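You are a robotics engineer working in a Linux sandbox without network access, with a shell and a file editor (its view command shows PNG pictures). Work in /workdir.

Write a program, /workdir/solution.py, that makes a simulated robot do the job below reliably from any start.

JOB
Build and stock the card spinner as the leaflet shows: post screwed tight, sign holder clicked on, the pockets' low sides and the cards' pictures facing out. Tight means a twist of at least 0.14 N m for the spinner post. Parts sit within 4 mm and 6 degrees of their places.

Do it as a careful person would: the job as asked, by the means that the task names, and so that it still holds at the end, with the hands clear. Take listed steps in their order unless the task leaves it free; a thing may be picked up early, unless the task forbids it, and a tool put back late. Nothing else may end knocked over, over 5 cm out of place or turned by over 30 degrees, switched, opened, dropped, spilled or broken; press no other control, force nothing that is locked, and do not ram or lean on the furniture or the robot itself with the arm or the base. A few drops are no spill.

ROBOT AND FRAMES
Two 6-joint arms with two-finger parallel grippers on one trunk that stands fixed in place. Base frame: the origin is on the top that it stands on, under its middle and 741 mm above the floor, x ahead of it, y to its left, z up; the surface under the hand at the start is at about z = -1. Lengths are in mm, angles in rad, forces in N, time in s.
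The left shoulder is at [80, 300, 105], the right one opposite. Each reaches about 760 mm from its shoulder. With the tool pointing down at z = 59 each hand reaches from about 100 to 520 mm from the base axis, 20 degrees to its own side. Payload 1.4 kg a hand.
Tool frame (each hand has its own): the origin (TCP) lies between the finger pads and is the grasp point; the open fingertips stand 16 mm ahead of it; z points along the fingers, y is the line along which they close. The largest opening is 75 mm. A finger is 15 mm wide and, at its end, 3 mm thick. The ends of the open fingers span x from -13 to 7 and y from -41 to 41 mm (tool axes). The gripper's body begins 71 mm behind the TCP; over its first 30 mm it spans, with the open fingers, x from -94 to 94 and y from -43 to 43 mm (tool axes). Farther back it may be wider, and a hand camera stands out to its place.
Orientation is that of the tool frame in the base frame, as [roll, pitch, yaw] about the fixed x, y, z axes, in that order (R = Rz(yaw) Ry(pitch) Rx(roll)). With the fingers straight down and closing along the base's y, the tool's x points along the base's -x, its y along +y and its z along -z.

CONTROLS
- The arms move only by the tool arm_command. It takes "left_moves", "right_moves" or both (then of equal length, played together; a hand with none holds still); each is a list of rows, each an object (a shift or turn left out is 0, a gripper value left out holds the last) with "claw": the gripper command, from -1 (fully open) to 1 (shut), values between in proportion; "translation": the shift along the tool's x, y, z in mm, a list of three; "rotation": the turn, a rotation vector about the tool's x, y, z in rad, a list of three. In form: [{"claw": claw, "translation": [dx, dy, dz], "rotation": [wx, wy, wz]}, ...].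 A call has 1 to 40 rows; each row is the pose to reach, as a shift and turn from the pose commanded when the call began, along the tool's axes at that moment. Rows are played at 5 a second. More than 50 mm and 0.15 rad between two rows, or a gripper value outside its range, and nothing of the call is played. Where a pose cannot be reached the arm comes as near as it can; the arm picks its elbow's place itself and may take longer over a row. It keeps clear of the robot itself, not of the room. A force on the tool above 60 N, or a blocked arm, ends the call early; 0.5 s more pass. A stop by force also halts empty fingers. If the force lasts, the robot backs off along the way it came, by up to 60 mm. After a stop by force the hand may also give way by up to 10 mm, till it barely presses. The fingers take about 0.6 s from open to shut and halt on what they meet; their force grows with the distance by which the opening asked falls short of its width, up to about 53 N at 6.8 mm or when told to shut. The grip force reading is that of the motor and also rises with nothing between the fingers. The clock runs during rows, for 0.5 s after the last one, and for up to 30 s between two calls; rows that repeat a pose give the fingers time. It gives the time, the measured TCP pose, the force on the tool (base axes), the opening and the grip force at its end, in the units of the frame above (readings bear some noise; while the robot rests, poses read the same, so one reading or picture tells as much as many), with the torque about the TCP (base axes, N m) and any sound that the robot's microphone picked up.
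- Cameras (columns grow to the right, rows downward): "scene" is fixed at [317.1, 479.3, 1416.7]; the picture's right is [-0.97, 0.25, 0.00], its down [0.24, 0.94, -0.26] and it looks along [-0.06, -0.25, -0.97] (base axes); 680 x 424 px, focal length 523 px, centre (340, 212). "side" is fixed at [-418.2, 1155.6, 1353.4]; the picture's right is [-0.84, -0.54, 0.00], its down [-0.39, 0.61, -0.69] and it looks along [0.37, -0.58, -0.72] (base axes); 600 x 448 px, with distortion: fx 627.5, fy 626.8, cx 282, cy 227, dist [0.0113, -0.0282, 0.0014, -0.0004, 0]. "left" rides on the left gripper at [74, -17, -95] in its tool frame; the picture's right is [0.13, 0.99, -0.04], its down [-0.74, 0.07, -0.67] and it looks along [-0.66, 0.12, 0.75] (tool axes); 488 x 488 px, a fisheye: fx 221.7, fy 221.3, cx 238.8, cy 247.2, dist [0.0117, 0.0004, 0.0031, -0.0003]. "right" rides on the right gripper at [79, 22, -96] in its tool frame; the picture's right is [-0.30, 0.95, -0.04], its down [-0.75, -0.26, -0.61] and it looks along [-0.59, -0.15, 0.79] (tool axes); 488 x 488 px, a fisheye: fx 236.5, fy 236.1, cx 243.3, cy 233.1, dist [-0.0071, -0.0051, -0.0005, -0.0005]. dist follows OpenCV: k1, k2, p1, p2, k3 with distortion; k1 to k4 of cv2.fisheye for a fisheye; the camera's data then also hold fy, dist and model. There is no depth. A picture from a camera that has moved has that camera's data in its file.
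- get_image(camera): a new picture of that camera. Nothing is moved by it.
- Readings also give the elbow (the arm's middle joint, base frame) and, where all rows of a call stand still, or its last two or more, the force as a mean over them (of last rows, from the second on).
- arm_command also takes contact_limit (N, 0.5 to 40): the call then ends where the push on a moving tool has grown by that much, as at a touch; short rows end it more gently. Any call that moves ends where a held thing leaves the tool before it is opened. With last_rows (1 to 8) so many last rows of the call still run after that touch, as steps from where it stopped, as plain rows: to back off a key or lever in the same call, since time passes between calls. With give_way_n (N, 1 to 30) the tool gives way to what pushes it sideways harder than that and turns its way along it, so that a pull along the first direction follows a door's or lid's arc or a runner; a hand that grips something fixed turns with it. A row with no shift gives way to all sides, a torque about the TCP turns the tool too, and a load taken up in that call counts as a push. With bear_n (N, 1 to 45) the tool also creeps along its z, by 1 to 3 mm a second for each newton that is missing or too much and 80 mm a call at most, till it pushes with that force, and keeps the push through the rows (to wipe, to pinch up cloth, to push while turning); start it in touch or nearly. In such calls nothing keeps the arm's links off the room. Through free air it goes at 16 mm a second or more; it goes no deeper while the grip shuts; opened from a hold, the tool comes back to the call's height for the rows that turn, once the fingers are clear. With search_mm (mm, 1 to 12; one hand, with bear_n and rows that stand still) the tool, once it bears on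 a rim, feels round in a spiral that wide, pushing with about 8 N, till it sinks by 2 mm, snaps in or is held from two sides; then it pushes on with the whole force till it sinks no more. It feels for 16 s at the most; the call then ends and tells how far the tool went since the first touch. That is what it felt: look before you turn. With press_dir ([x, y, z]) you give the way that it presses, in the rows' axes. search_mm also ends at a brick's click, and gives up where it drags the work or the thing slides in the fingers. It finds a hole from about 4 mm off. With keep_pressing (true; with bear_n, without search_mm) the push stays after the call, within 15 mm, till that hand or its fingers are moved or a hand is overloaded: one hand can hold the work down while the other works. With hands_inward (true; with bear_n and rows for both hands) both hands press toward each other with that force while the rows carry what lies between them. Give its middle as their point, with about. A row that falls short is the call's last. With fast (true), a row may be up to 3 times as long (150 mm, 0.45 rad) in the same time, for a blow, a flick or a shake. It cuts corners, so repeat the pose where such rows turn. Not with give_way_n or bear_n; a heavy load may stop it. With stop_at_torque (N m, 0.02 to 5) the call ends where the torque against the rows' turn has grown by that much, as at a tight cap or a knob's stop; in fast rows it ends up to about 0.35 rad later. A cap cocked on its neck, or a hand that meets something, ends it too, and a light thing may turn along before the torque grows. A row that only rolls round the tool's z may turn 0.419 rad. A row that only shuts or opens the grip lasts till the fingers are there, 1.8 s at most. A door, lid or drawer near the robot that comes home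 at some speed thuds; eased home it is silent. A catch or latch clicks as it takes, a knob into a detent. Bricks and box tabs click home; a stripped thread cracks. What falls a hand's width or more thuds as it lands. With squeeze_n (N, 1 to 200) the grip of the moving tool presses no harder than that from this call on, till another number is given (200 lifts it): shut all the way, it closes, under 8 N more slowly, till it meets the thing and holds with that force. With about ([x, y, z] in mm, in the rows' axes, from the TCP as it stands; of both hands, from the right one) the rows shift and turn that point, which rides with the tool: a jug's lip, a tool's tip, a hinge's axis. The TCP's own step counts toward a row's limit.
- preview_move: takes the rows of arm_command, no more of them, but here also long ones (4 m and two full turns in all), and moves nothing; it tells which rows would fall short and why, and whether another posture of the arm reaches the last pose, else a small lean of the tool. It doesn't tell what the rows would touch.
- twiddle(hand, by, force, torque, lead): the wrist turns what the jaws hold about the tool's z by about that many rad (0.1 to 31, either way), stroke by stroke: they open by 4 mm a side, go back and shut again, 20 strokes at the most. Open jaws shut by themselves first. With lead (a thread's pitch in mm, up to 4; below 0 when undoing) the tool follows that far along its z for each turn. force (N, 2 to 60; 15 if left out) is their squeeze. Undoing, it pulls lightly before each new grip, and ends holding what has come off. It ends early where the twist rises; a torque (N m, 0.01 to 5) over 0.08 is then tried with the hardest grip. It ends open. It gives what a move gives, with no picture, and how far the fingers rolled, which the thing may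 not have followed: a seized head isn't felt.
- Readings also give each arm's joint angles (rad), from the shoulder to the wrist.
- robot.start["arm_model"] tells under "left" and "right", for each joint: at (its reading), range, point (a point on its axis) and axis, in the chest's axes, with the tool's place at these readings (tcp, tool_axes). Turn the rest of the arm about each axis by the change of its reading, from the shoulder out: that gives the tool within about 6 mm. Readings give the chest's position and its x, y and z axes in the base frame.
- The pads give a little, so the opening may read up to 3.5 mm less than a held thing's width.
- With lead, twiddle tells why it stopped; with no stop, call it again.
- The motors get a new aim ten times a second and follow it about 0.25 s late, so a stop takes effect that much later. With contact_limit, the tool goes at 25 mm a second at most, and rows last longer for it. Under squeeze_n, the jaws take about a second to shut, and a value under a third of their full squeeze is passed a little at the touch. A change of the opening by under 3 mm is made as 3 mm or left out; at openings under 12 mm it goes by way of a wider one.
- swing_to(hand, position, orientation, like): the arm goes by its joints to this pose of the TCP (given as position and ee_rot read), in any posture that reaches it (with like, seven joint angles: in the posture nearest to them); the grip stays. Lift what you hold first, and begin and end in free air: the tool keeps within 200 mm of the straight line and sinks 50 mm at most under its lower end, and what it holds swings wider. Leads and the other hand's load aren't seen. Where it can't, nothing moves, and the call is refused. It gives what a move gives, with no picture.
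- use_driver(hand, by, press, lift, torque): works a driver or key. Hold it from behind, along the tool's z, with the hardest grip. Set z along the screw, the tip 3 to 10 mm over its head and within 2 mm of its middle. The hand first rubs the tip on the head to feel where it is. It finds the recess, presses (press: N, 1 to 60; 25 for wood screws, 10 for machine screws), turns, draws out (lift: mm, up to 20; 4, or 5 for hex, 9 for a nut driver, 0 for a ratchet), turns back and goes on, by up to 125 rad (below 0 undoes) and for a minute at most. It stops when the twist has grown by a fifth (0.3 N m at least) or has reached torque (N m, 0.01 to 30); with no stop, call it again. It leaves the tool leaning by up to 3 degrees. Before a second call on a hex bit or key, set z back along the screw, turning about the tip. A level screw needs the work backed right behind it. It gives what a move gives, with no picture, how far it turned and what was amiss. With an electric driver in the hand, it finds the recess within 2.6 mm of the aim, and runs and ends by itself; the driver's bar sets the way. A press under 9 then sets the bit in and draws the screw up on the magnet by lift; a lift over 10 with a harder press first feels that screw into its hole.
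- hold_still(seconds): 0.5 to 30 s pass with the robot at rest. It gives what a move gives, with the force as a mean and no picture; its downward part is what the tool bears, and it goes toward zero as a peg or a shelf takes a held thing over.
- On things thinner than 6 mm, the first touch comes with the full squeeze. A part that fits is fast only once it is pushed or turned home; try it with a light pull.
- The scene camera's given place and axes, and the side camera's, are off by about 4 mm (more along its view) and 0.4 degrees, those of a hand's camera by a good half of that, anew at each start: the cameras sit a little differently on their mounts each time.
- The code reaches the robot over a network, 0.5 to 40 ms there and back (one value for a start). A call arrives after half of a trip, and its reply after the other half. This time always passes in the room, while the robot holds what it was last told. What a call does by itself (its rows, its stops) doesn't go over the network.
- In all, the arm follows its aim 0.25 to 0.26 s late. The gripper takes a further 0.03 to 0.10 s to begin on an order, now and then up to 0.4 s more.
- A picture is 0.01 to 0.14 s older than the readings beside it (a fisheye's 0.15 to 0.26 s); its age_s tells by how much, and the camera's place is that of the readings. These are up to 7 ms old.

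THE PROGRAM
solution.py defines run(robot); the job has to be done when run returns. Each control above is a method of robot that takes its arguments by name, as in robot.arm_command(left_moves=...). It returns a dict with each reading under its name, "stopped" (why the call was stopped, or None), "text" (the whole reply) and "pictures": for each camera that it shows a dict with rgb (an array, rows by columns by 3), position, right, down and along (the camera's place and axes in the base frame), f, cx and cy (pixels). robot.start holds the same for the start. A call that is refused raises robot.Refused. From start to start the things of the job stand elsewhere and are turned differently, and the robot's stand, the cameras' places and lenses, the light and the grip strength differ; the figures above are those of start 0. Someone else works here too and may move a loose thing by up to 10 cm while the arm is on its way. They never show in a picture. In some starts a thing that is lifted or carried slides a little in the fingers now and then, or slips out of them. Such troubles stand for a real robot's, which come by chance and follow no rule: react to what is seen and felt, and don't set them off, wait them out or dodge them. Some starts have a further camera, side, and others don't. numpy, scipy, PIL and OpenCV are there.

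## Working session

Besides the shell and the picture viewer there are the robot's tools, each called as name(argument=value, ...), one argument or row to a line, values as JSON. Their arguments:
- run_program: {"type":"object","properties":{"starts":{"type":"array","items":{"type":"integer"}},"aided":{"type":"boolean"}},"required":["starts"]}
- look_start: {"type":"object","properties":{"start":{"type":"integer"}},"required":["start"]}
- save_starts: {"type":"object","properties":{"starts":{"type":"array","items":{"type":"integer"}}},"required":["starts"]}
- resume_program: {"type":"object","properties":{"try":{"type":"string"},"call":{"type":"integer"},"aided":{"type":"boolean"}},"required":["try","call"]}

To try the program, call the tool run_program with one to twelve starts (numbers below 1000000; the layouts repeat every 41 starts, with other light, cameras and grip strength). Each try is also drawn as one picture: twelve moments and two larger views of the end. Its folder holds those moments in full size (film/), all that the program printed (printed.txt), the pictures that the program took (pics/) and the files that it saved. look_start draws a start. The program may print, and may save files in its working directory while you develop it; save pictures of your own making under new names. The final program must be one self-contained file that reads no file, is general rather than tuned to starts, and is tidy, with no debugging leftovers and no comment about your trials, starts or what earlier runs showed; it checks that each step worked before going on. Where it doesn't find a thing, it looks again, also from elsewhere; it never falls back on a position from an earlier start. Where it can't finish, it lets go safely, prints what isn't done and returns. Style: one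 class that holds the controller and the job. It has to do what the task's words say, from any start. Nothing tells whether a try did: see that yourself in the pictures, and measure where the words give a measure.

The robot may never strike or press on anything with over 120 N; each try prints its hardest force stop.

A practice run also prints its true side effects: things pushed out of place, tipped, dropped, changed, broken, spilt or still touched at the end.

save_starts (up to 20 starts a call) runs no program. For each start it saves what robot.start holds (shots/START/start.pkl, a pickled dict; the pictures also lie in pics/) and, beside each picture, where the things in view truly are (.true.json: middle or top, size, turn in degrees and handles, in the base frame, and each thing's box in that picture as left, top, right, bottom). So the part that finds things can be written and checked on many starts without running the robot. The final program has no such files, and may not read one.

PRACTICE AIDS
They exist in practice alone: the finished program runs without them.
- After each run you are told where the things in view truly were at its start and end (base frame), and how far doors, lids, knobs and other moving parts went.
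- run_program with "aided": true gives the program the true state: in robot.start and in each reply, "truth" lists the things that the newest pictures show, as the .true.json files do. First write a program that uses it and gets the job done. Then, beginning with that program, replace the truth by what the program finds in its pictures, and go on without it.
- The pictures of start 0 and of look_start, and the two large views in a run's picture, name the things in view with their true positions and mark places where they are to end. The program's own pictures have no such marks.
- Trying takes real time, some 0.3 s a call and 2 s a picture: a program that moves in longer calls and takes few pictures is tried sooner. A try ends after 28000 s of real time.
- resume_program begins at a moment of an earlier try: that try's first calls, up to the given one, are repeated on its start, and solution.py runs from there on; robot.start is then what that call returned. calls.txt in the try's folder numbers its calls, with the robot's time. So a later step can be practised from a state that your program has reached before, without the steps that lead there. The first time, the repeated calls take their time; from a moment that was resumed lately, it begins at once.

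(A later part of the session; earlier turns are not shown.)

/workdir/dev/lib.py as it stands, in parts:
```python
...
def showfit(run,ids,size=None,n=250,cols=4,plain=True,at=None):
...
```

run_program(
  starts=[498,499,501,502,505,506,509,510,511,516],
  aided=true,
)

```text
start 498: the program ran to its end; ended at 2171 s after 1245 calls; force stops 0; side effects: none; picture: runs/062_start498/film.png
truly, at the start (base frame, mm): thrust bearing middle [141.0, 463.0, 4.0], turned 58.0 degrees; spinner turntable middle [175.0, 611.0, 17.0], turned -141.0 degrees; oval sign middle [303.0, 526.0, 29.0], turned -15.0 degrees; card pocket middle [201.0, 122.0, 31.0], turned 99.0 degrees; sleeved greeting middle [215.0, 18.0, 62.0], turned -81.0 degrees; card pocket middle [244.0, 129.0, 31.0], turned 99.0 degrees; sleeved greeting middle [258.0, 25.0, 62.0], turned -81.0 degrees; card pocket middle [286.0, 136.0, 31.0], turned 99.0 degrees; sleeved greeting middle [300.0, 32.0, 62.0], turned -81.0 degrees; card pocket middle [328.0, 143.0, 31.0], turned 99.0 degrees; sleeved greeting middle [342.0, 39.0, 62.0], turned -81.0 degrees; card pocket middle [371.0, 150.0, 31.0], turned 99.0 degrees; sleeved greeting middle [385.0, 46.0, 62.0], turned -81.0 degrees; spinner post middle [221.0, 495.0, 54.0], turned -84.0 degrees; sign holder middle [200.0, 464.0, 13.0], turned 8.0 degrees; tea towel middle [320.0, -265.0, 12.0], its own corners [[345.0, -391.0, -8.0], [370.0, -244.0, -7.0], [276.0, -180.0, -8.0], [239.0, -351.0, -8.0]], 22% lying open
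truly, at the end (base frame, mm): thrust bearing middle [297.0, 338.0, 15.0], turned -48.0 degrees; spinner turntable middle [297.0, 338.0, 37.0], turned 68.0 degrees; oval sign middle [297.0, 338.0, 200.0], turned 15.0 degrees; card pocket middle [292.0, 266.0, 58.0], turned -4.0 degrees; sleeved greeting middle [257.0, 402.0, 92.0], turned -148.0 degrees; card pocket middle [364.0, 311.0, 58.0], turned 68.0 degrees; sleeved greeting middle [344.0, 396.0, 92.0], turned 141.0 degrees; card pocket middle [343.0, 393.0, 58.0], turned 141.0 degrees; sleeved greeting middle [225.0, 321.0, 92.0], turned -76.0 degrees; card pocket middle [226.0, 320.0, 58.0], turned -76.0 degrees; sleeved greeting middle [291.0, 264.0, 92.0], turned -4.0 degrees; card pocket middle [258.0, 399.0, 58.0], turned -148.0 degrees; sleeved greeting middle [363.0, 311.0, 92.0], turned 68.0 degrees; spinner post middle [297.0, 338.0, 113.0], turned -42.0 degrees; sign holder middle [297.0, 338.0, 172.0], turned 68.0 degrees; tea towel middle [320.0, -265.0, 12.0], its own corners [[345.0, -391.0, -8.0], [370.0, -244.0, -7.0], [276.0, -180.0, -8.0], [239.0, -351.0, -8.0]], 22% lying open
The spinner is built and stocked.

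start 499: the program ran to its end; ended at 2091 s after 1206 calls; force stops 0; side effects: none; picture: runs/062_start499/film.png
truly, at the start (base frame, mm): thrust bearing middle [230.0, 341.0, 10.0], turned -104.0 degrees; spinner turntable middle [275.0, 500.0, 25.0], turned -89.0 degrees; oval sign middle [410.0, 396.0, 37.0], turned 121.0 degrees; card pocket middle [230.0, -19.0, 40.0], turned 94.0 degrees; sleeved greeting middle [235.0, -133.0, 73.0], turned -86.0 degrees; card pocket middle [277.0, -16.0, 40.0], turned 94.0 degrees; sleeved greeting middle [282.0, -129.0, 73.0], turned -86.0 degrees; card pocket middle [323.0, -12.0, 40.0], turned 94.0 degrees; sleeved greeting middle [328.0, -126.0, 73.0], turned -86.0 degrees; card pocket middle [370.0, -9.0, 40.0], turned 94.0 degrees; sleeved greeting middle [375.0, -123.0, 73.0], turned -86.0 degrees; card pocket middle [417.0, -6.0, 40.0], turned 94.0 degrees; sleeved greeting middle [422.0, -119.0, 73.0], turned -86.0 degrees; spinner post middle [327.0, 380.0, 64.0], turned 92.0 degrees; sign holder middle [284.0, 355.0, 20.0], turned 101.0 degrees; spinner foot middle [381.0, 148.0, 39.0], turned -87.0 degrees
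truly, at the end (base frame, mm): thrust bearing middle [381.0, 148.0, 22.0], turned 172.0 degrees; spinner turntable middle [381.0, 148.0, 46.0], turned -37.0 degrees; oval sign middle [381.0, 148.0, 223.0], turned 149.0 degrees; card pocket middle [307.0, 174.0, 68.0], turned -109.0 degrees; sleeved greeting middle [382.0, 230.0, 106.0], turned 179.0 degrees; card pocket middle [333.0, 85.0, 68.0], turned -37.0 degrees; sleeved greeting middle [307.0, 173.0, 106.0], turned -109.0 degrees; card pocket middle [426.0, 84.0, 68.0], turned 36.0 degrees; sleeved greeting middle [457.0, 172.0, 106.0], turned 107.0 degrees; card pocket middle [382.0, 227.0, 68.0], turned 179.0 degrees; sleeved greeting middle [427.0, 84.0, 106.0], turned 36.0 degrees; card pocket middle [456.0, 171.0, 68.0], turned 107.0 degrees; sleeved greeting middle [333.0, 85.0, 106.0], turned -37.0 degrees; spinner post middle [381.0, 148.0, 128.0], turned 1.0 degrees; sign holder middle [381.0, 148.0, 193.0], turned 42.0 degrees; tea towel middle [314.0, -421.0, 17.0], its own corners [[326.0, -549.0, -3.0], [366.0, -407.0, -2.0], [281.0, -332.0, -3.0], [225.0, -497.0, -3.0]], 22% lying open
Looking again: the holder is not home yet.
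The spinner is built and stocked.

start 501: the program ran to its end; ended at 1167 s after 768 calls; force stops 0; side effects: none; picture: runs/062_start501/film.png
truly, at the start (base frame, mm): thrust bearing middle [276.0, 298.0, 9.0], turned 36.0 degrees; spinner turntable middle [372.0, 431.0, 23.0], turned 86.0 degrees; oval sign middle [430.0, 285.0, 36.0], turned 108.0 degrees; card pocket middle [221.0, -46.0, 38.0], turned -101.0 degrees; sleeved greeting middle [204.0, -158.0, 71.0], turned -100.0 degrees; card pocket middle [266.0, -55.0, 38.0], turned -102.0 degrees; sleeved greeting middle [249.0, -166.0, 71.0], turned -100.0 degrees; card pocket middle [312.0, -63.0, 38.0], turned 78.0 degrees; sleeved greeting middle [295.0, -174.0, 71.0], turned -100.0 degrees; card pocket middle [357.0, -72.0, 38.0], turned 80.0 degrees; sleeved greeting middle [340.0, -183.0, 71.0], turned -100.0 degrees; card pocket middle [403.0, -80.0, 38.0], turned 80.0 degrees; sleeved greeting middle [386.0, -191.0, 71.0], turned -100.0 degrees; spinner post middle [376.0, 268.0, 62.0], turned -104.0 degrees; sign holder middle [332.0, 293.0, 18.0], turned 45.0 degrees; turntable board middle [368.0, 395.0, 7.0], turned -96.0 degrees
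truly, at the end (base frame, mm): thrust bearing middle [384.0, 99.0, 20.0], turned 2.0 degrees; spinner turntable middle [384.0, 99.0, 44.0], turned 44.0 degrees; oval sign middle [430.0, 285.0, 36.0], turned 108.0 degrees; card pocket middle [221.0, -46.0, 38.0], turned -101.0 degrees; sleeved greeting middle [204.0, -158.0, 71.0], turned -100.0 degrees; card pocket middle [266.0, -55.0, 38.0], turned -102.0 degrees; sleeved greeting middle [249.0, -166.0, 71.0], turned -100.0 degrees; card pocket middle [312.0, -63.0, 38.0], turned 78.0 degrees; sleeved greeting middle [295.0, -174.0, 71.0], turned -100.0 degrees; card pocket middle [357.0, -72.0, 38.0], turned 80.0 degrees; sleeved greeting middle [340.0, -183.0, 71.0], turned -100.0 degrees; card pocket middle [403.0, -80.0, 38.0], turned 80.0 degrees; sleeved greeting middle [386.0, -191.0, 71.0], turned -100.0 degrees; spinner post middle [222.0, 49.0, 4.0], turned 51.0 degrees; sign holder middle [332.0, 293.0, 18.0], turned 45.0 degrees; tea towel middle [213.0, -451.0, 16.0], its own corners [[199.0, -578.0, -5.0], [267.0, -447.0, -3.0], [199.0, -357.0, -5.0], [111.0, -507.0, -5.0]], 22% lying open
Looking again: the post is not in its seat.
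Stopping: no hand can take the post to its place.
Not done: the post screwed tight, the pockets in their slots, the cards in the pockets, the holder clicked on, the sign in its holder.

start 502: the program ran to its end; ended at 2162 s after 1211 calls; force stops 0; side effects: none; picture: runs/062_start502/film.png
truly, at the start (base frame, mm): thrust bearing middle [208.0, 77.0, 14.0], turned -67.0 degrees; spinner turntable middle [262.0, 226.0, 27.0], turned -74.0 degrees; oval sign middle [382.0, 106.0, 39.0], turned -75.0 degrees; card pocket middle [286.0, -292.0, 42.0], turned -81.0 degrees; sleeved greeting middle [297.0, -400.0, 73.0], turned -82.0 degrees; card pocket middle [330.0, -286.0, 42.0], turned 98.0 degrees; sleeved greeting middle [341.0, -394.0, 73.0], turned -82.0 degrees; card pocket middle [374.0, -280.0, 42.0], turned 98.0 degrees; sleeved greeting middle [385.0, -388.0, 73.0], turned -82.0 degrees; card pocket middle [418.0, -274.0, 42.0], turned 98.0 degrees; sleeved greeting middle [430.0, -382.0, 73.0], turned -82.0 degrees; card pocket middle [463.0, -268.0, 42.0], turned 98.0 degrees; sleeved greeting middle [474.0, -376.0, 73.0], turned -82.0 degrees; spinner post middle [314.0, 96.0, 65.0], turned 179.0 degrees; sign holder middle [275.0, 71.0, 23.0], turned -61.0 degrees; turntable board middle [268.0, 191.0, 11.0], turned -80.0 degrees
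truly, at the end (base frame, mm): thrust bearing middle [336.0, -43.0, 25.0], turned -136.0 degrees; spinner turntable middle [335.0, -43.0, 47.0], turned -131.0 degrees; oval sign middle [336.0, -44.0, 217.0], turned -45.0 degrees; card pocket middle [352.0, -117.0, 69.0], turned 13.0 degrees; sleeved greeting middle [276.0, 7.0, 105.0], turned -131.0 degrees; card pocket middle [279.0, 6.0, 69.0], turned -131.0 degrees; sleeved greeting middle [272.0, -82.0, 105.0], turned -59.0 degrees; card pocket middle [271.0, -82.0, 69.0], turned -59.0 degrees; sleeved greeting middle [365.0, 27.0, 105.0], turned 157.0 degrees; card pocket middle [365.0, 26.0, 69.0], turned 157.0 degrees; sleeved greeting middle [411.0, -51.0, 105.0], turned 86.0 degrees; card pocket middle [410.0, -50.0, 69.0], turned 86.0 degrees; sleeved greeting middle [351.0, -117.0, 105.0], turned 13.0 degrees; spinner post middle [336.0, -43.0, 126.0], turned 69.0 degrees; sign holder middle [336.0, -43.0, 188.0], turned -46.0 degrees; yellow t-shirt middle [166.0, 498.0, 29.0], its own corners (two of the hem, then the upper outer ends) [[175.0, 549.0, 1.0], [184.0, 484.0, 1.0], [204.0, 419.0, 1.0], [115.0, 553.0, 1.0]], the middle of its top edge [163.0, 441.0, 22.0], 20% lying open
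Looking again: the bearing is not between the fingers.
The spinner is built and stocked.

start 505: the program ran to its end; ended at 1949 s after 1115 calls; force stops 0; side effects: none; picture: runs/062_start505/film.png
truly, at the start (base frame, mm): thrust bearing middle [250.0, 302.0, 11.0], turned -146.0 degrees; spinner turntable middle [336.0, 425.0, 24.0], turned -59.0 degrees; oval sign middle [413.0, 308.0, 36.0], turned 93.0 degrees; card pocket middle [215.0, -62.0, 38.0], turned 85.0 degrees; sleeved greeting middle [210.0, -165.0, 68.0], turned -95.0 degrees; card pocket middle [258.0, -65.0, 38.0], turned 85.0 degrees; sleeved greeting middle [252.0, -169.0, 68.0], turned -95.0 degrees; card pocket middle [300.0, -69.0, 38.0], turned -96.0 degrees; sleeved greeting middle [295.0, -172.0, 68.0], turned -95.0 degrees; card pocket middle [343.0, -72.0, 38.0], turned 85.0 degrees; sleeved greeting middle [338.0, -176.0, 68.0], turned -95.0 degrees; card pocket middle [385.0, -76.0, 38.0], turned 85.0 degrees; sleeved greeting middle [380.0, -179.0, 68.0], turned -95.0 degrees; spinner post middle [365.0, 293.0, 60.0], turned -20.0 degrees; sign holder middle [317.0, 295.0, 20.0], turned 43.0 degrees; turntable board middle [333.0, 391.0, 9.0], turned -95.0 degrees
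truly, at the end (base frame, mm): thrust bearing middle [374.0, 149.0, 22.0], turned 75.0 degrees; spinner turntable middle [374.0, 149.0, 43.0], turned 31.0 degrees; oval sign middle [374.0, 149.0, 205.0], turned 150.0 degrees; card pocket middle [444.0, 165.0, 64.0], turned 103.0 degrees; sleeved greeting middle [447.0, 164.0, 98.0], turned 103.0 degrees; card pocket middle [381.0, 220.0, 64.0], turned 176.0 degrees; sleeved greeting middle [380.0, 219.0, 98.0], turned 176.0 degrees; card pocket middle [309.0, 178.0, 64.0], turned -113.0 degrees; sleeved greeting middle [309.0, 176.0, 98.0], turned -113.0 degrees; card pocket middle [411.0, 87.0, 64.0], turned 31.0 degrees; sleeved greeting middle [327.0, 95.0, 98.0], turned -41.0 degrees; card pocket middle [327.0, 95.0, 64.0], turned -41.0 degrees; sleeved greeting middle [411.0, 85.0, 98.0], turned 31.0 degrees; spinner post middle [374.0, 149.0, 118.0], turned 155.0 degrees; sign holder middle [374.0, 149.0, 177.0], turned 74.0 degrees; tea towel middle [229.0, -467.0, 19.0], its own corners [[221.0, -594.0, -1.0], [283.0, -460.0, 0.0], [210.0, -373.0, -1.0], [129.0, -528.0, -1.0]], 22% lying open
The spinner is built and stocked.

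start 506: the program ran to its end; ended at 1941 s after 1097 calls; force stops 0; side effects: none; picture: runs/062_start506/film.png
truly, at the start (base frame, mm): thrust bearing middle [224.0, 325.0, 12.0], turned 170.0 degrees; spinner turntable middle [307.0, 456.0, 26.0], turned -91.0 degrees; oval sign middle [394.0, 337.0, 38.0], turned 95.0 degrees; card pocket middle [214.0, -43.0, 40.0], turned 79.0 degrees; sleeved greeting middle [191.0, -147.0, 71.0], turned -101.0 degrees; card pocket middle [257.0, -51.0, 40.0], turned 79.0 degrees; sleeved greeting middle [234.0, -155.0, 71.0], turned -101.0 degrees; card pocket middle [300.0, -59.0, 40.0], turned 79.0 degrees; sleeved greeting middle [277.0, -164.0, 71.0], turned -101.0 degrees; card pocket middle [344.0, -67.0, 40.0], turned 79.0 degrees; sleeved greeting middle [320.0, -172.0, 71.0], turned -101.0 degrees; card pocket middle [387.0, -76.0, 40.0], turned 79.0 degrees; sleeved greeting middle [363.0, -180.0, 71.0], turned -101.0 degrees; spinner post middle [319.0, 337.0, 63.0], turned -49.0 degrees; sign holder middle [277.0, 322.0, 21.0], turned 22.0 degrees; turntable board middle [306.0, 421.0, 10.0], turned -92.0 degrees
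truly, at the end (base frame, mm): thrust bearing middle [348.0, 94.0, 23.0], turned 49.0 degrees; spinner turntable middle [349.0, 94.0, 46.0], turned 102.0 degrees; oval sign middle [348.0, 94.0, 212.0], turned -30.0 degrees; card pocket middle [281.0, 124.0, 67.0], turned -114.0 degrees; sleeved greeting middle [421.0, 110.0, 102.0], turned 102.0 degrees; card pocket middle [356.0, 167.0, 67.0], turned 175.0 degrees; sleeved greeting middle [385.0, 30.0, 103.0], turned 30.0 degrees; card pocket middle [298.0, 39.0, 67.0], turned -42.0 degrees; sleeved greeting middle [356.0, 166.0, 103.0], turned 175.0 degrees; card pocket middle [421.0, 109.0, 67.0], turned 102.0 degrees; sleeved greeting middle [297.0, 37.0, 102.0], turned -42.0 degrees; card pocket middle [385.0, 29.0, 67.0], turned 30.0 degrees; sleeved greeting middle [281.0, 125.0, 102.0], turned -114.0 degrees; spinner post middle [348.0, 94.0, 123.0], turned -40.0 degrees; sign holder middle [348.0, 94.0, 184.0], turned -38.0 degrees; tea towel middle [221.0, -441.0, 20.0], its own corners [[214.0, -569.0, 0.0], [274.0, -433.0, 1.0], [200.0, -347.0, 0.0], [121.0, -503.0, 0.0]], 22% lying open
The spinner is built and stocked.

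start 509: the program ran to its end; ended at 1896 s after 1131 calls; force stops 0; side effects: none; picture: runs/062_start509/film.png
truly, at the start (base frame, mm): thrust bearing middle [183.0, -129.0, 5.0], turned -138.0 degrees; spinner turntable middle [301.0, -19.0, 19.0], turned 25.0 degrees; oval sign middle [349.0, -192.0, 32.0], turned -70.0 degrees; card pocket middle [100.0, -471.0, 34.0], turned 71.0 degrees; sleeved greeting middle [68.0, -577.0, 66.0], turned -109.0 degrees; card pocket middle [143.0, -486.0, 34.0], turned 71.0 degrees; sleeved greeting middle [111.0, -591.0, 66.0], turned -109.0 degrees; card pocket middle [187.0, -500.0, 34.0], turned 71.0 degrees; sleeved greeting middle [154.0, -606.0, 66.0], turned -109.0 degrees; card pocket middle [230.0, -515.0, 34.0], turned 71.0 degrees; sleeved greeting middle [197.0, -620.0, 66.0], turned -109.0 degrees; card pocket middle [273.0, -529.0, 34.0], turned 71.0 degrees; sleeved greeting middle [241.0, -635.0, 66.0], turned -109.0 degrees; spinner post middle [301.0, -166.0, 58.0], turned 60.0 degrees; sign holder middle [235.0, -145.0, 15.0], turned 50.0 degrees; yellow t-shirt middle [353.0, 296.0, 20.0], its own corners (two of the hem, then the upper outer ends) [[385.0, 338.0, -7.0], [364.0, 275.0, -8.0], [353.0, 208.0, -7.0], [333.0, 368.0, -7.0]], the middle of its top edge [326.0, 246.0, 14.0], 20% lying open
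truly, at the end (base frame, mm): thrust bearing middle [251.0, -335.0, 17.0], turned -75.0 degrees; spinner turntable middle [252.0, -335.0, 40.0], turned 95.0 degrees; oval sign middle [252.0, -335.0, 213.0], turned 0.0 degrees; card pocket middle [194.0, -385.0, 62.0], turned -50.0 degrees; sleeved greeting middle [283.0, -406.0, 99.0], turned 22.0 degrees; card pocket middle [187.0, -295.0, 62.0], turned -121.0 degrees; sleeved greeting middle [194.0, -384.0, 99.0], turned -50.0 degrees; card pocket middle [281.0, -406.0, 62.0], turned 22.0 degrees; sleeved greeting middle [186.0, -294.0, 99.0], turned -121.0 degrees; card pocket middle [269.0, -260.0, 62.0], turned 167.0 degrees; sleeved greeting middle [270.0, -258.0, 99.0], turned 167.0 degrees; card pocket middle [328.0, -328.0, 62.0], turned 95.0 degrees; sleeved greeting middle [330.0, -328.0, 99.0], turned 95.0 degrees; spinner post middle [251.0, -335.0, 120.0], turned -124.0 degrees; sign holder middle [251.0, -335.0, 183.0], turned -10.0 degrees; yellow t-shirt middle [353.0, 296.0, 20.0], its own corners (two of the hem, then the upper outer ends) [[385.0, 338.0, -7.0], [364.0, 275.0, -8.0], [353.0, 208.0, -7.0], [333.0, 368.0, -7.0]], the middle of its top edge [326.0, 246.0, 14.0], 20% lying open
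The spinner is built and stocked.

start 510: the program ran to its end; ended at 1904 s after 1098 calls; force stops 0; side effects: none; picture: runs/062_start510/film.png
truly, at the start (base frame, mm): thrust bearing middle [287.0, 310.0, 8.0], turned -153.0 degrees; spinner turntable middle [383.0, 425.0, 21.0], turned 152.0 degrees; oval sign middle [454.0, 265.0, 33.0], turned 101.0 degrees; card pocket middle [222.0, -48.0, 35.0], turned -97.0 degrees; sleeved greeting middle [211.0, -151.0, 65.0], turned -98.0 degrees; card pocket middle [264.0, -54.0, 35.0], turned 82.0 degrees; sleeved greeting middle [253.0, -157.0, 65.0], turned -98.0 degrees; card pocket middle [306.0, -60.0, 35.0], turned 82.0 degrees; sleeved greeting middle [295.0, -163.0, 65.0], turned -98.0 degrees; card pocket middle [348.0, -66.0, 35.0], turned 82.0 degrees; sleeved greeting middle [336.0, -168.0, 65.0], turned -98.0 degrees; card pocket middle [390.0, -72.0, 35.0], turned 82.0 degrees; sleeved greeting middle [378.0, -174.0, 65.0], turned -98.0 degrees; spinner post middle [389.0, 272.0, 57.0], turned -127.0 degrees; sign holder middle [338.0, 278.0, 17.0], turned 167.0 degrees; turntable board middle [378.0, 391.0, 6.0], turned -100.0 degrees
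truly, at the end (base frame, mm): thrust bearing middle [391.0, 91.0, 19.0], turned -161.0 degrees; spinner turntable middle [391.0, 91.0, 40.0], turned -43.0 degrees; oval sign middle [391.0, 91.0, 201.0], turned 150.0 degrees; card pocket middle [461.0, 105.0, 61.0], turned 101.0 degrees; sleeved greeting middle [464.0, 104.0, 95.0], turned 101.0 degrees; card pocket middle [343.0, 39.0, 61.0], turned -43.0 degrees; sleeved greeting middle [399.0, 161.0, 95.0], turned 174.0 degrees; card pocket middle [426.0, 29.0, 61.0], turned 29.0 degrees; sleeved greeting middle [327.0, 123.0, 95.0], turned -115.0 degrees; card pocket middle [327.0, 122.0, 61.0], turned -115.0 degrees; sleeved greeting middle [343.0, 38.0, 95.0], turned -43.0 degrees; card pocket middle [400.0, 162.0, 61.0], turned 174.0 degrees; sleeved greeting middle [426.0, 29.0, 95.0], turned 29.0 degrees; spinner post middle [391.0, 91.0, 115.0], turned 125.0 degrees; sign holder middle [391.0, 91.0, 173.0], turned 137.0 degrees; tea towel middle [211.0, -453.0, 16.0], its own corners [[194.0, -580.0, -4.0], [264.0, -449.0, -3.0], [197.0, -358.0, -4.0], [107.0, -507.0, -4.0]], 22% lying open
The spinner is built and stocked.

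start 511: the program ran to its end; ended at 1763 s after 981 calls; force stops 0; side effects: none; picture: runs/062_start511/film.png
truly, at the start (base frame, mm): thrust bearing middle [292.0, 53.0, 7.0], turned 115.0 degrees; spinner turntable middle [375.0, 171.0, 20.0], turned 52.0 degrees; oval sign middle [448.0, 57.0, 31.0], turned -13.0 degrees; card pocket middle [223.0, -287.0, 33.0], turned 79.0 degrees; sleeved greeting middle [207.0, -385.0, 62.0], turned -101.0 degrees; card pocket middle [263.0, -295.0, 33.0], turned 79.0 degrees; sleeved greeting middle [247.0, -393.0, 62.0], turned -101.0 degrees; card pocket middle [303.0, -303.0, 33.0], turned -101.0 degrees; sleeved greeting middle [287.0, -401.0, 62.0], turned -101.0 degrees; card pocket middle [343.0, -311.0, 33.0], turned -100.0 degrees; sleeved greeting middle [327.0, -408.0, 62.0], turned -101.0 degrees; card pocket middle [383.0, -318.0, 33.0], turned 79.0 degrees; sleeved greeting middle [367.0, -416.0, 62.0], turned -101.0 degrees; spinner post middle [403.0, 22.0, 54.0], turned -67.0 degrees; sign holder middle [341.0, 48.0, 16.0], turned 168.0 degrees; tea towel middle [202.0, -688.0, 16.0], its own corners [[187.0, -815.0, -4.0], [256.0, -684.0, -3.0], [189.0, -593.0, -4.0], [99.0, -743.0, -4.0]], 22% lying open
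truly, at the end (base frame, mm): spinner turntable middle [386.0, -118.0, 38.0], turned 55.0 degrees; oval sign middle [386.0, -118.0, 193.0], turned 30.0 degrees; card pocket middle [364.0, -53.0, 58.0], turned -161.0 degrees; sleeved greeting middle [365.0, -183.0, 91.0], turned -17.0 degrees; card pocket middle [366.0, -184.0, 58.0], turned -17.0 degrees; sleeved greeting middle [365.0, -53.0, 91.0], turned -161.0 degrees; card pocket middle [442.0, -158.0, 58.0], turned 55.0 degrees; sleeved greeting middle [441.0, -77.0, 91.0], turned 127.0 degrees; card pocket middle [317.0, -119.0, 58.0], turned -89.0 degrees; sleeved greeting middle [318.0, -119.0, 91.0], turned -90.0 degrees; card pocket middle [441.0, -77.0, 58.0], turned 127.0 degrees; sleeved greeting middle [445.0, -158.0, 91.0], turned 55.0 degrees; spinner post middle [386.0, -119.0, 110.0], turned 22.0 degrees; sign holder middle [386.0, -119.0, 167.0], turned 153.0 degrees; pocket rack middle [294.0, -350.0, 8.0], turned -101.0 degrees; yellow t-shirt middle [381.0, 490.0, 24.0], its own corners (two of the hem, then the upper outer ends) [[407.0, 535.0, -4.0], [393.0, 470.0, -4.0], [389.0, 402.0, -4.0], [352.0, 559.0, -4.0]], the middle of its top edge [358.0, 438.0, 17.0], 20% lying open
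The spinner is built and stocked.

start 516: the program ran to its end; ended at 1963 s after 1121 calls; force stops 0; side effects: none; picture: runs/062_start516/film.png
truly, at the start (base frame, mm): thrust bearing middle [207.0, 249.0, 8.0], turned 53.0 degrees; spinner turntable middle [282.0, 377.0, 21.0], turned -120.0 degrees; oval sign middle [341.0, 262.0, 32.0], turned 67.0 degrees; card pocket middle [168.0, -121.0, 34.0], turned 94.0 degrees; sleeved greeting middle [172.0, -223.0, 64.0], turned -86.0 degrees; card pocket middle [210.0, -119.0, 34.0], turned 94.0 degrees; sleeved greeting middle [213.0, -220.0, 64.0], turned -86.0 degrees; card pocket middle [251.0, -116.0, 34.0], turned 94.0 degrees; sleeved greeting middle [255.0, -217.0, 64.0], turned -86.0 degrees; card pocket middle [293.0, -113.0, 34.0], turned 94.0 degrees; sleeved greeting middle [296.0, -215.0, 64.0], turned -86.0 degrees; card pocket middle [335.0, -110.0, 34.0], turned -87.0 degrees; sleeved greeting middle [338.0, -212.0, 64.0], turned -86.0 degrees; spinner post middle [312.0, 264.0, 56.0], turned -177.0 degrees; sign holder middle [257.0, 249.0, 16.0], turned -146.0 degrees; turntable board middle [282.0, 343.0, 6.0], turned -90.0 degrees
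truly, at the end (base frame, mm): thrust bearing middle [329.0, 125.0, 18.0], turned 130.0 degrees; spinner turntable middle [330.0, 125.0, 40.0], turned 174.0 degrees; oval sign middle [329.0, 125.0, 198.0], turned -165.0 degrees; card pocket middle [399.0, 139.0, 60.0], turned 101.0 degrees; sleeved greeting middle [266.0, 156.0, 94.0], turned -115.0 degrees; card pocket middle [282.0, 73.0, 60.0], turned -42.0 degrees; sleeved greeting middle [398.0, 139.0, 94.0], turned 101.0 degrees; card pocket middle [364.0, 63.0, 60.0], turned 30.0 degrees; sleeved greeting middle [363.0, 62.0, 94.0], turned 30.0 degrees; card pocket middle [266.0, 154.0, 60.0], turned -114.0 degrees; sleeved greeting middle [338.0, 195.0, 94.0], turned 174.0 degrees; card pocket middle [338.0, 195.0, 60.0], turned 173.0 degrees; sleeved greeting middle [281.0, 73.0, 94.0], turned -42.0 degrees; spinner post middle [329.0, 125.0, 114.0], turned 19.0 degrees; sign holder middle [329.0, 125.0, 171.0], turned -115.0 degrees; tea towel middle [192.0, -512.0, 16.0], its own corners [[184.0, -640.0, -4.0], [245.0, -505.0, -3.0], [172.0, -419.0, -4.0], [92.0, -574.0, -4.0]], 22% lying open
The spinner is built and stocked.
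```

```bash
cd /workdir; dev/tt 062_start501 "MOVE|^fit .* post|SLID|PECK|HOME|TWIST|STANDING|DONE|MISHAP|FOUND|TRACE|stack own|LIFT" 220 | sed -n '/MOVE post/,$p' | head -60
```

```text
MOVE post left 0.59 to foot pitch 40 0. 0. 69. swivel 0 call 233 t 392.5
fit 43 post 236 share 0.61 122 d -0.7 0.7 -0. -0. -0. 0. err -4.1 -1.6 -3.2 tilt 0.0/0
fit 44 post 236 share 0.61 0.61 122 d -0.7 0.7 -0. -0. -0. 0. err -4.1 -1.6 -3.2 tilt 0.0/0
LIFT post -3.1 0.7 0.6 -0.6 -0.6 -1.3
stack own err -4. -2.1 -2.4 tilt 0.0/0 anchor
fit 45 post 246 248 share 0.19 193 d -0.7 -0. -0.1 0. -0.3 -0. err 13.4 -14. 25.8 tilt 0.5/19
fit 46 post 246 248 share 0.19 0.32 177 d 2.8 1.1 -1.9 -0.1 1.3 0.1 err 7.8 -9.5 35.5 tilt 18.1/19
SLID post 0.54 0.91 -20.6 13.2 12.5 8.9 15.2 0.1
fit 47 post 246 248 share 0.13 0.32 193 d 1. 1.4 0.6 -0.1 -0.1 0.2 err 9.2 -9.9 35.2 tilt 24.7/19
stack own err -3.5 -1.5 -3.2 tilt 0.0/0 anchor
fit 48 post 257 259 share 0.19 184 d 2.6 0.6 0.4 -0.1 1.2 0.2 err 8.1 -7.1 32.8 tilt 2.3/18
fit 49 post 257 259 share 0.19 0.35 196 d 0.3 -0.1 -2.7 -0.1 -0.5 0.2 err 6.1 -6.8 33. tilt 16.4/18
SLID post 0.53 1 -14.3 7.1 2.4 7. 12.4 0.2
fit 50 post 257 259 share 0.14 0.35 196 d 0.3 -0.1 -2.7 -0.1 -0.5 0.2 err 6.1 -6.8 33. tilt 16.4/18
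stack own err -4.1 -1. -3.5 tilt 0.0/0 anchor
fit 51 post 268 270 share 0.22 203 d -1.3 0.5 1.5 -0.1 -2.8 0.2 err 11.4 -8.2 32.8 tilt 2.1/18
fit 52 post 268 270 share 0.26 0.35 221 d 2. -0.4 -4.2 -0. 0.9 -0.1 err 3.2 -4.6 19.3 tilt 17.6/18
SLID post 0.63 1.03 -25.1 13. -10.9 9.5 17.2 -0. 
fit 53 post 268 270 share 0.17 0.35 221 d 2. -0.4 -4.2 -0. 0.9 -0.1 err 3.2 -4.6 19.3 tilt 17.6/18
PECK post 2.1 -0.7 2.7 -1.4 -0.1 aim -2.49 mouth 6.51
HOME -3.6 -1.1 -12.7 3.87
TWIST 4 0. -0.01 0.02
STANDING 222 49 4.0 51 91 384 99 37.0 -70 0
TWIST 4 -0.02 0.02 -0.03 -0.01 -0.01
STANDING 222 49 4.0 51 91 384 99 37.0 -70 0
TWIST 4 -0.03 -0.02 -0.03 -0.01 -0.01
STANDING 222 49 4.0 51 91 384 99 37.0 -70 0
TWIST 4 -0.03 0.02 0.01 0.02 -0.01
STANDING 222 49 4.0 51 91 384 99 37.0 -70 0
TWIST 4 -0.01 -0.01 -0.02 0.05 -0.04
STANDING 222 49 4.0 51 91 384 99 37.0 -70 0
TWIST 4 -0.03 0.01 0.03 0.03 -0.01
STANDING 222 49 4.0 51 91 384 99 37.0 -70 0
TWIST 4 -0.02 0. 0. 0. -0.04
STANDING 222 49 4.0 51 91 384 99 37.0 -70 0
TWIST 4 -0.03 -0.01 0.02 -0.01 0. 
STANDING 222 49 4.0 51 91 384 99 37.0 -70 0
TWIST 4 0.01 0.07 -0.05 -0.03 -0.04
STANDING 222 49 4.0 51 91 384 99 37.0 -70 0
TWIST 4 -0.05 -0.01 -0.03 -0.03 0.03
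STANDING 222 49 4.0 51 91 384 99 37.0 -70 0
TWIST 4 0. 0.01 -0.01 0.04 0.03
STANDING 222 49 4.0 51 91 384 99 37.0 -70 0
TWIST 4 0.01 -0.02 0. -0.01 0.03
STANDING 222 49 4.0 51 91 384 99 37.0 -70 0
TWIST 4 0.01 -0.03 -0.04 -0.02 -0.02
STANDING 222 49 4.0 51 91 384 99 37.0 -70 0
TWIST 4 0.04 -0.01 0.06 0.01 0. 
STANDING 222 49 4.0 51 91 384 99 37.0 -70 0
TWIST 4 -0.01 0.02 0. -0.02 0.01
STANDING 222 49 4.0 51 91 384 99 37.0 -70 0
TWIST 4 -0.04 -0.01 0.04 -0.01 -0.02
STANDING 222 49 4.0 51 91 384 99 37.0 -70 0
TWIST 4 0.01 0. 0.03 0.03 0. 
STANDING 222 49 4.0 51 91 384 99 37.0 -70 0
TWIST 4 0.04 -0.02 0. 0. -0.02
STANDING 222 49 4.0 51 91 384 99 37.0 -70 0
TWIST 4 0.01 0. -0.09 0. 0.03
STANDING 222 49 4.0 51 91 384 99 37.0 -70 0
TWIST 4 -0.02 0. -0.02 0.01 -0.12
```

```bash
cd /workdir; dev/seg 062_start501 236 249 | cut -c1-170; dev/seg 062_start501 270 290 | grep -v "^fit\|anchor\|^stack" | cut -c1-170; cd dev; rm -f v.png; python3 -c "
from lib import *
showfit('062_start501',[45,47],size=220,n=240)
"
```

```text
 238 l take_hold 9 367.8 268.5 82.3 lag 0.8 0.2 1.2 F 1 0 0 gap 31.5 0.2
 settle -0.6 -0.6 -1.3 -0.1 -0.6 0.5 bias -0.6 -0.6 -1.3
 241 l move_fingers<take_hold 4 366.9 267.8 76.5 lag 0.5 -0 0.7 F 0 0 1 gap 16 49.9
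 242 l lift 7 369 267.3 105.8 lag 2.8 0.3 0.5 F 0 0 -2 gap 15.8 50.2
LIFT post -3.1 0.7 0.6 -0.6 -0.6 -1.3
 243 l follow<travel 9 374.9 105 160 lag -2.4 3.9 -4.2 F -3 3 -4 gap 15.8 50.2
 244 r follow<travel 23 430.5 -35.7 209.9 lag -0.6 -1.4 2.1 F 1 0 0 gap 75 0
stack 246 248 0.84 501 moved 0.1 -2.6 -0.1 14 err -2.5 -2.8 -2.3 yaw -0 tilt 0.0/0
 anchor left 0.68 440 1.5 -1.5 0.7
 anchor left 0.47 119 0.1 -0.1 0.2
 anchor right 0.84 501 0 -0.1 0.1
 anchor right 0.74 139 -0 0 -0
stack own err -4 -2.1 -2.4 tilt 0.0/0 anchor
fit 45 post 246 248 share 0.19 193 d -0.7 -0 -0.1 0 -0.3 -0 err 13.4 -14 25.8 tilt 0.5/19
fit 46 post 246 248 share 0.19 0.32 177 d 2.8 1.1 -1.9 -0.1 1.3 0.1 err 7.8 -9.5 35.5 tilt 18.1/19
SLID post 0.54 0.91 -20.6 13.2 12.5 8.9 15.2 0.1
fit 47 post 246 248 share 0.13 0.32 193 d 1 1.4 0.6 -0.1 -0.1 0.2 err 9.2 -9.9 35.2 tilt 24.7/19
 settle 0.1 -4.5 -0.1 1.7 -2 -0.2 0.1 -1 0.3 -0.1 -0.9 0.4 -0.5 -0.4 0.2 -0.6 -0.3 0.3 bias 0.5 -7.7 0.6
stack 257 259 0.82 490 moved 1.3 -1 0.3 0.2 err -2.7 -2.1 -2.9 yaw -0 tilt 0.0/0
 anchor left 0.57 362 0.8 -1.4 0.9
 anchor left 0.35 130 -0 -0.2 0.1
 anchor right 0.83 488 -0.2 0.5 -0.5
 anchor right 0.71 134 0 0.1 0 
stack own err -3.5 -1.5 -3.2 tilt 0.0/0 anchor
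fit 48 post 257 259 share 0.19 184 d 2.6 0.6 0.4 -0.1 1.2 0.2 err 8.1 -7.1 32.8 tilt 2.3/18
fit 49 post 257 259 share 0.19 0.35 196 d 0.3 -0.1 -2.7 -0.1 -0.5 0.2 err 6.1 -6.8 33 tilt 16.4/18
SLID post 0.53 1 -14.3 7.1 2.4 7 12.4 0.2
fit 50 post 257 259 share 0.14 0.35 196 d 0.3 -0.1 -2.7 -0.1 -0.5 0.2 err 6.1 -6.8 33 tilt 16.4/18
 settle 0.7 1.3 2.6 1.2 2 2.3 0.5 3.1 -0.8 -0.3 1.5 -0.5 0 0.8 -0.4 -0.1 0.6 -1.1 bias 2 -0.9 2.9
stack 268 270 0.78 496 moved 0.8 -1.2 0.6 -0.1 err -2.7 -1.7 -3.4 yaw -0 tilt 0.0/0
 anchor left 0.55 312 1.4 -1.5 1 
 anchor left 0.31 128 0 -0.1 -0 
 anchor right 0.83 496 -0.3 1 -0.9
 anchor right 0.71 139 0 0.1 -0 
stack own err -4.1 -1 -3.5 tilt 0.0/0 anchor
fit 51 post 268 270 share 0.22 203 d -1.3 0.5 1.5 -0.1 -2.8 0.2 err 11.4 -8.2 32.8 tilt 2.1/18
fit 52 post 268 270 share 0.26 0.35 221 d 2 -0.4 -4.2 -0 0.9 -0.1 err 3.2 -4.6 19.3 tilt 17.6/18
SLID post 0.63 1.03 -25.1 13 -10.9 9.5 17.2 -0 
fit 53 post 268 270 share 0.17 0.35 221 d 2 -0.4 -4.2 -0 0.9 -0.1 err 3.2 -4.6 19.3 tilt 17.6/18
 settle 4.6 -4.1 11.2 0.5 -1.4 9.4 0.1 -1 8.7 -0.1 -0.7 8.2 -0.2 -0.6 8.2 -1 -0.5 8 bias 6 -7.8 8 
 278 l enter 2 383.3 95.4 156.3 lag -2.1 4.6 -17 F -1 0 -3 gap 15.6 49.9
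 279 l enter 2 383.4 95.4 156.1 lag -2.1 4.5 -14.2 F -1 1 -1 gap 15.6 49.7
 280 l enter 2 383.6 95.4 156 lag -1.4 4.3 -11.3 F -1 1 0 gap 15.6 49.5
 281 l enter 2 383.1 95.2 155.1 lag -0.9 3.8 -9.2 F -1 1 -2 gap 15.6 49.9
 282 l enter 2 382.6 95.5 154.1 lag -0.4 3.6 -7.3 F 0 1 -1 gap 15.6 50.3
 283 l enter 2 382.9 94.9 151.4 lag -0.2 2.8 -6.9 F -2 1 0 gap 15.6 50.1
 284 l enter 2 382.7 95 149.8 lag -0.4 3 -5.5 F -1 0 0 gap 15.6 49.9
PECK post 2.1 -0.7 2.7 -1.4 -0.1 aim -2.49 mouth 6.51
 285 l slide_home 2 382.3 94.5 149.8 lag -0.4 3 -6 F -1 0 0 gap 15.6 49.9
 286 l slide_home 2 380 95.3 138 lag -3.2 3.2 -17.8 F 0 0 0 gap 15.6 50
 287 l slide_home 2 379.6 94.8 137.1 lag -2.8 4.1 -18.7 F 0 0 3 gap 15.6 49.8
HOME -3.6 -1.1 -12.7 3.87
 288 l screw_on<carry_out 3 377.1 92.4 136.7 lag -5.2 1.5 -18.7 F 0 -1 5 gap 15.6 49.9
 289 l screw_on<carry_out 3 374.3 91 137.8 lag -8.2 -0.2 -17.9 F -1 0 2 gap 15.6 50.5
 290 l screw_on<carry_out 3 374.5 91.5 138.5 lag -8.3 0.1 -17.4 F -1 0 0 gap 15.6 49.8
TWIST 4 0 -0.01 0.02
```

View /workdir/dev/v.png

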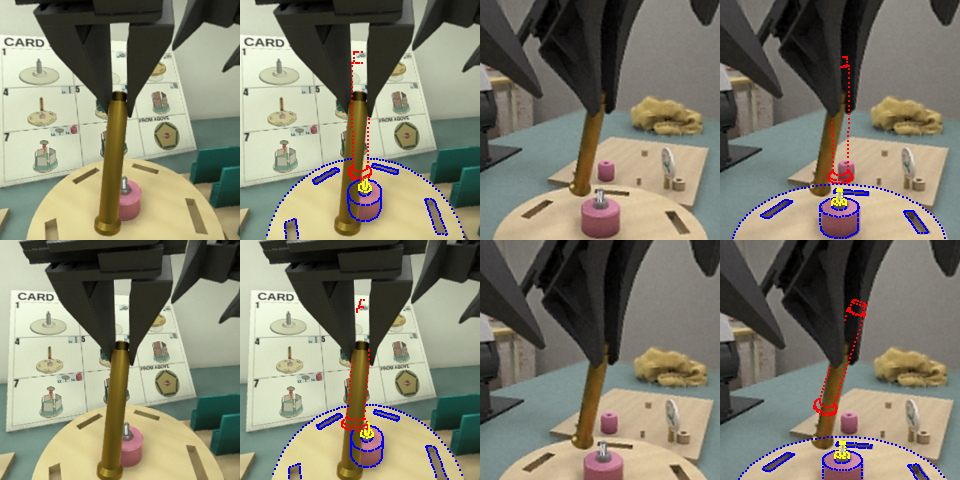

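```bash
cd /workdir; cat src/p_hand.py; dev/tt 062_start501 "DONE post|MISHAP|FOUND|TRACE|seek" 200 | tail -8
```

```text
    # ------------------------------------------------------------------------ planning a move

    def strain(self, hand, tool, gap, touching):
        """How near a tool pose brings an arm to the end of its reach, or to other things, and how
        much lower it takes one finger than the other."""
        joints = self.motors(hand, tool)
        room = joint_room(joints)
        clearance = self.clearance(hand, joints, gap, touching=touching) if room > 0.03 else -1
        if clearance < 0:
            return np.inf
        stretch = norm(chain(hand, joints)[0][3] - ARM_ROOT[hand])
        return (3 * max(0, 1 - clearance / 16) ** 2 + max(0, 2.5 - clearance) + max(0, 1 - room / 0.2) ** 2
                + max(0, stretch - 400) / 100 + 0.3 * joints[4] ** 2 + 30 * max(0, abs(tool[2, 1]) - 0.1))

    def way_out(self, hand, kind, pose, grip, touching=()):
        """The strain and the pose at which the open fingers are clear of a thing: above it, drawn
        back from it, or beside it."""
        tool = pose @ grip
        height = apply(pose, kind.shape.corners)[:, 2].max() - apply(tool, PAD * UP)[2] + 22
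        width = 18 - apply(inverse(grip), kind.shape.corners)[:, 0].min()
        ways = [(0.0, height * UP), (0.0, tool[:3, 2] * height / tool[2, 2]),
                (1.0, -width * unit(tool[:3, 0] * [1, 1, 0]) / abs(tool[2, 2]))]
        best = np.inf, shift(z=height) @ tool
        for detour, way in ways:
            if detour < best[0]:
                clear = shift(*way) @ tool
                best = min(best, (detour + self.strain(hand, clear, kind.opening, touching), clear), key=FIRST)
        return best

    def awkwardness(self, hand, kind, pose, grip, rise, touching):
        """The greatest strain in gripping a thing at a pose, lifting it there and leaving it."""
        worst = 0
        for height in (rise, 0):
            worst = max(worst, self.strain(hand, shift(z=height) @ pose @ grip, kind.opening, touching))
            if worst == np.inf:
                return worst
        return max(worst, self.way_out(hand, kind, pose, grip, touching)[0])

    def stack(self, thing):
        """A thing and all that sits on it."""
        return [thing] + [each for other in self.things if other.on is thing for each in self.stack(other)]

    def seats(self, kind):
        """The free seats for a kind of part on the spinner."""
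        parts = self.stack(self.foot)
        taken = [part.pose[:3, 3] for part in parts if part.kind.name.endswith(kind.name)]
        return [seat_on(host, pose, kind.depth) for host in parts if host.kind.name == kind.host for pose in kind.seats
                if all(norm((host.pose @ pose)[:3, 3] - place) > 20 for place in taken)]

    def headroom(self, seat):
        """How high over its seat a thing is clear of it."""
        return seat.depth + HOVER + 6 + self.size * (HIGH_WALL - LOW_WALL) * (seat.on.kind.name == "pocket")

    def is_shallow(self, kind, grip):
        """Whether a grip has the edge of a pocket or the sign by the fingertips alone."""
        return kind.thickness < 6 and apply(grip, PAD * UP)[2] > kind.shape.corners[:, 2].max() - 6

    def way_to_take(self, thing, hand, grip):
        """The cost of picking a thing up with a hand and grip, and its turn that the grip is for."""
        kind, (_, off_middle, height) = thing.kind, apply(grip, PAD * UP)
        strain, angle = min((self.awkwardness(hand, kind, thing.pose @ turn(2, angle), grip, kind.rise, [thing]), angle)
                            for angle in kind.alike)
        unsure = 1.5 * self.is_shallow(kind, grip) + max(0, height / self.size - 85) / 40
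        return strain + 2.5 * (1 + grip[2, 2]) + (off_middle / 30) ** 2 + unsure, angle

    def way_to_place(self, thing, hand, grip, seats):
        """The cost and the seat, of some, to which a hand takes a thing most easily in a grip."""
        swivelling = 2 if self.is_shallow(thing.kind, grip) else 10
        return min(((self.awkwardness(hand, thing.kind, seat.on.pose @ seat.pose, swivelled(grip, seat.swivel),
                                      self.headroom(seat), [thing, seat.on])
                     + (swivelling + 2 * abs(seat.swivel)) * (seat.swivel != 0), seat) for seat in seats),
                   key=FIRST, default=(np.inf, None))

    def spun_for(self, thing):
        """What is turned to bring a part within reach: the sign itself in its cup, or else the turntable."""
        return thing if thing is self.sign else self.turntable

    def plan(self, things, seats, spins=(0.0,)):
        """The least awkward way to take one of some things to one of some seats, after one of some spins."""
        spun, spinning = self.spun_for(things[0]), len(spins) > 1
        best, unspun, placings = SimpleNamespace(cost=np.inf), spun.pose, {}
        self.relocate(spun, shift(z=-1000 * spinning) @ unspun)    # as if spun out of the way
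        ways = [(0 if spinning and thing is spun else self.way_to_take(thing, hand, grip)[0], thing, hand, grip)
                for thing in things for grip in thing.kind.grips for hand in HANDS]
        for spin in sorted(spins, key=abs):
            self.relocate(spun, unspun @ turn(2, spin))
            toil, placings = (0.8 + 0.2 * abs(spin)) * (spin != 0), placings if spun is self.sign else {}
            for least, thing, hand, grip in sorted(ways, key=FIRST):
                if least + toil >= best.cost:
                    break
                if (hand, id(grip)) not in placings:
                    placings[hand, id(grip)] = self.way_to_place(thing, hand, grip, seats)
                placing, seat = placings[hand, id(grip)]
                if least + toil + placing < best.cost:
                    taking, angle = self.way_to_take(thing, hand, grip)
                    if taking + toil + placing < best.cost:
                        seat = seat_on(seat.on, seat.pose @ turn(2, -angle), seat.depth, seat.swivel)
                        best = SimpleNamespace(cost=taking + toil + placing, thing=thing, hand=hand, spin=spin,
                                               seat=seat, grip=turn(2, angle) @ grip)
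        self.relocate(spun, unspun)
        return best

    def resting_places(self, thing):
        """Free seats away from the spinner, where a part can be left and gripped anew."""
        kind = thing.kind
        if kind.name in ("pocket", "card"):
            row = CARD_ROW * (kind.name == "card")
            places = [(self.rack, (x, row, RACK), TAB, (0, np.pi)) for x in RACK_PLACES]
        else:
            yaws = np.arange(0, 180, 30) * DEG if kind.name == "sign" else np.arange(0, 360, 90) * DEG
            places = [(self.board, place, 0, yaws) for place in rim(60, 0, 4)[:, :3]]
            places += [(self.rack, (x, 42, RACK), 0, yaws) for x in RACK_PLACES[::2]]
        seats = [seat_on(on, upright(self.size * np.array(place), yaw), self.size * depth)
                 for on, place, depth, yaws in places for yaw in yaws]
        return [seat for seat in seats
                if all(distance_to(shape, apply(inverse(pose) @ seat.on.pose @ seat.pose, kind.shape.corners)).min() > 12
                       for shape, pose in self.bodies(thing, seat.on))]

    def plan_relay(self, thing, seats, spins):
        """The least awkward way to set a thing down so that it can be taken on to one of some seats."""
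        options, pose = [(np.inf, None)], thing.pose
        for place in self.resting_places(thing):
            first = self.plan([thing], [place])
            if first.cost < min(options, key=FIRST)[0]:
                thing.pose = place.on.pose @ place.pose
                options.append((first.cost + self.plan([thing], seats, spins).cost, first))
                thing.pose = pose
        return min(options, key=FIRST)

    def plan_room(self, thing):
        """A way to set the holder or the sign aside, if the stocked spinner would keep the hands from it."""
        pose, places = thing.pose, []
        below = self.holder.kind.seats[0] if thing is self.sign else np.eye(4)
        seats = [seat_on(self.post, below @ each, thing.kind.depth) for each in thing.kind.seats]
        self.add("stock", self.turntable.pose)
        cost = min(self.way_to_take(thing, hand, grip)[0] for grip in thing.kind.grips for hand in HANDS)
        if cost > (6 if thing is self.sign else 2.6):
            for place in self.resting_places(thing):
                thing.pose = place.on.pose @ place.pose
                places += [place] if self.plan([thing], seats).cost < 3 else []
        thing.pose = pose
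        self.things.pop()
        return self.plan([thing], places)

    def plan_spin(self, spun, angle):
        """The hand, the part and the grip that turn a thing farthest toward an angle, and the steps of that turn."""
        unspun, steps = spun.pose, []
        options = [(0.0, hand, part, turn(2, alike) @ grip) for part in self.stack(spun) if len(self.stack(part)) == 1
                   for grip in part.kind.grips if abs(apply(grip, PAD * UP)[1]) < 1
                   for alike in part.kind.alike for hand in HANDS]
        for step in np.linspace(0, angle, int(abs(angle) / 0.11) + 2):
            self.relocate(spun, unspun @ turn(2, step))
            going = [(max(cost, self.awkwardness(hand, part.kind, part.pose, grip, 0, [part]) + 1 + grip[2, 2]),
                      hand, part, grip) for cost, hand, part, grip in options]
            going = [option for option in going if option[0] < (4.5 if spun is self.sign else 3)]
            if not going:
                break
            options, steps = going, steps + [step]
        self.relocate(spun, unspun)
        return *min(options, key=lambda option: option[0] + (option[2].kind.name != "pocket"))[1:], steps

    def seats_for(self, thing):
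        """The free seats for a part; the sign may be turned in the fingers on the way."""
        seats = self.seats(thing.kind)
        return seats + [seat_on(seat.on, seat.pose, seat.depth, angle * DEG)
                        for seat in seats[::2] for angle in (-48, -32, -16, 16, 32, 48) if thing is self.sign]

    def plan_regrip(self, thing):
        """The way to take hold of a part in its seat again, by a grip as upright as may be if it is to be
        pushed; failing others, by the last one."""
        seat, ways = thing.move.seat, [(99.0, thing.move.hand, thing.move.grip)]
        for hand, grip in itertools.product(HANDS, thing.kind.grips):
            cost, angle = self.way_to_take(thing, hand, grip)
            ways.append((cost + 6 * norm(grip[:2, 2]) * (thing is not self.post), hand, turn(2, angle) @ grip))
        cost, hand, grip = min(ways, key=FIRST)
        return SimpleNamespace(cost=cost, thing=thing, hand=hand, spin=0.0, seat=seat, grip=grip)

    def plan_held(self, hand, seats):
        """The way for a thing that is already in a hand: to one of some seats, or else to a resting place."""
        thing, grip = self.arms[hand].held, inverse(self.arms[hand].in_hand)
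        cost, seat = self.way_to_place(thing, hand, grip, seats)
        if cost == np.inf:
            cost, seat = self.way_to_place(thing, hand, grip, self.resting_places(thing))
        return SimpleNamespace(cost=cost, thing=thing, hand=hand, spin=0.0, seat=seat, grip=grip)

    def next_move(self, waiting):
        """The plan for the next of some parts of one kind: to its seat, or to a better place."""
        kind, bare = waiting[0].kind, len(self.stack(self.turntable)) == 1
        seats, spins = self.seats_for(waiting[0]), [0.0]
        for hand, arm in self.arms.items():
            if arm.held:
                return self.plan_held(hand, seats if arm.held.kind is kind else [])
        if self.root(waiting[0]) is self.foot:
            return self.plan_regrip(waiting[0])
        for thing in (self.holder, self.sign) if bare and kind.name == "pocket" else ():
            if (move := self.plan_room(thing)).cost < np.inf:
                return move
        waiting = [thing for thing in waiting if not thing.on] or waiting    # what is astray comes first
        if kind.name == "sign":
            spins += self.plan_spin(self.sign, 1.6)[3][3::2] + self.plan_spin(self.sign, -1.6)[3][3::2]
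        elif waiting[0].on and not bare:
            spins = np.arange(-168, 181, 12) * DEG
        move = self.plan(waiting, seats, spins)
        if move.cost > (15 if kind.name == "sign" else 5):    # the sign barely stands by itself
            cost, relay = min((self.plan_relay(thing, self.seats(kind), spins) for thing in waiting), key=FIRST)
            move = relay if cost + 1 < move.cost else move
        return move
seek post None 0.17
seek fallen post None 0.17
TRACE post 0.23
FOUND post 0.23 371 1.2 -5.7 -5.4 -1.3 2.5 -0. err 163.3 41.9 110.6 tilt 2.8/91
seek post None 0.17
seek fallen post array174.35 81.69 3.65 52 91 0.62 0.31
TRACE post 0.2 0.62
FOUND post 0.62 463 -207.3 -13.7 -59.4 90.2 29.9 51.9 err -2.7 -2.2 -1.5 tilt 91.1/91
```

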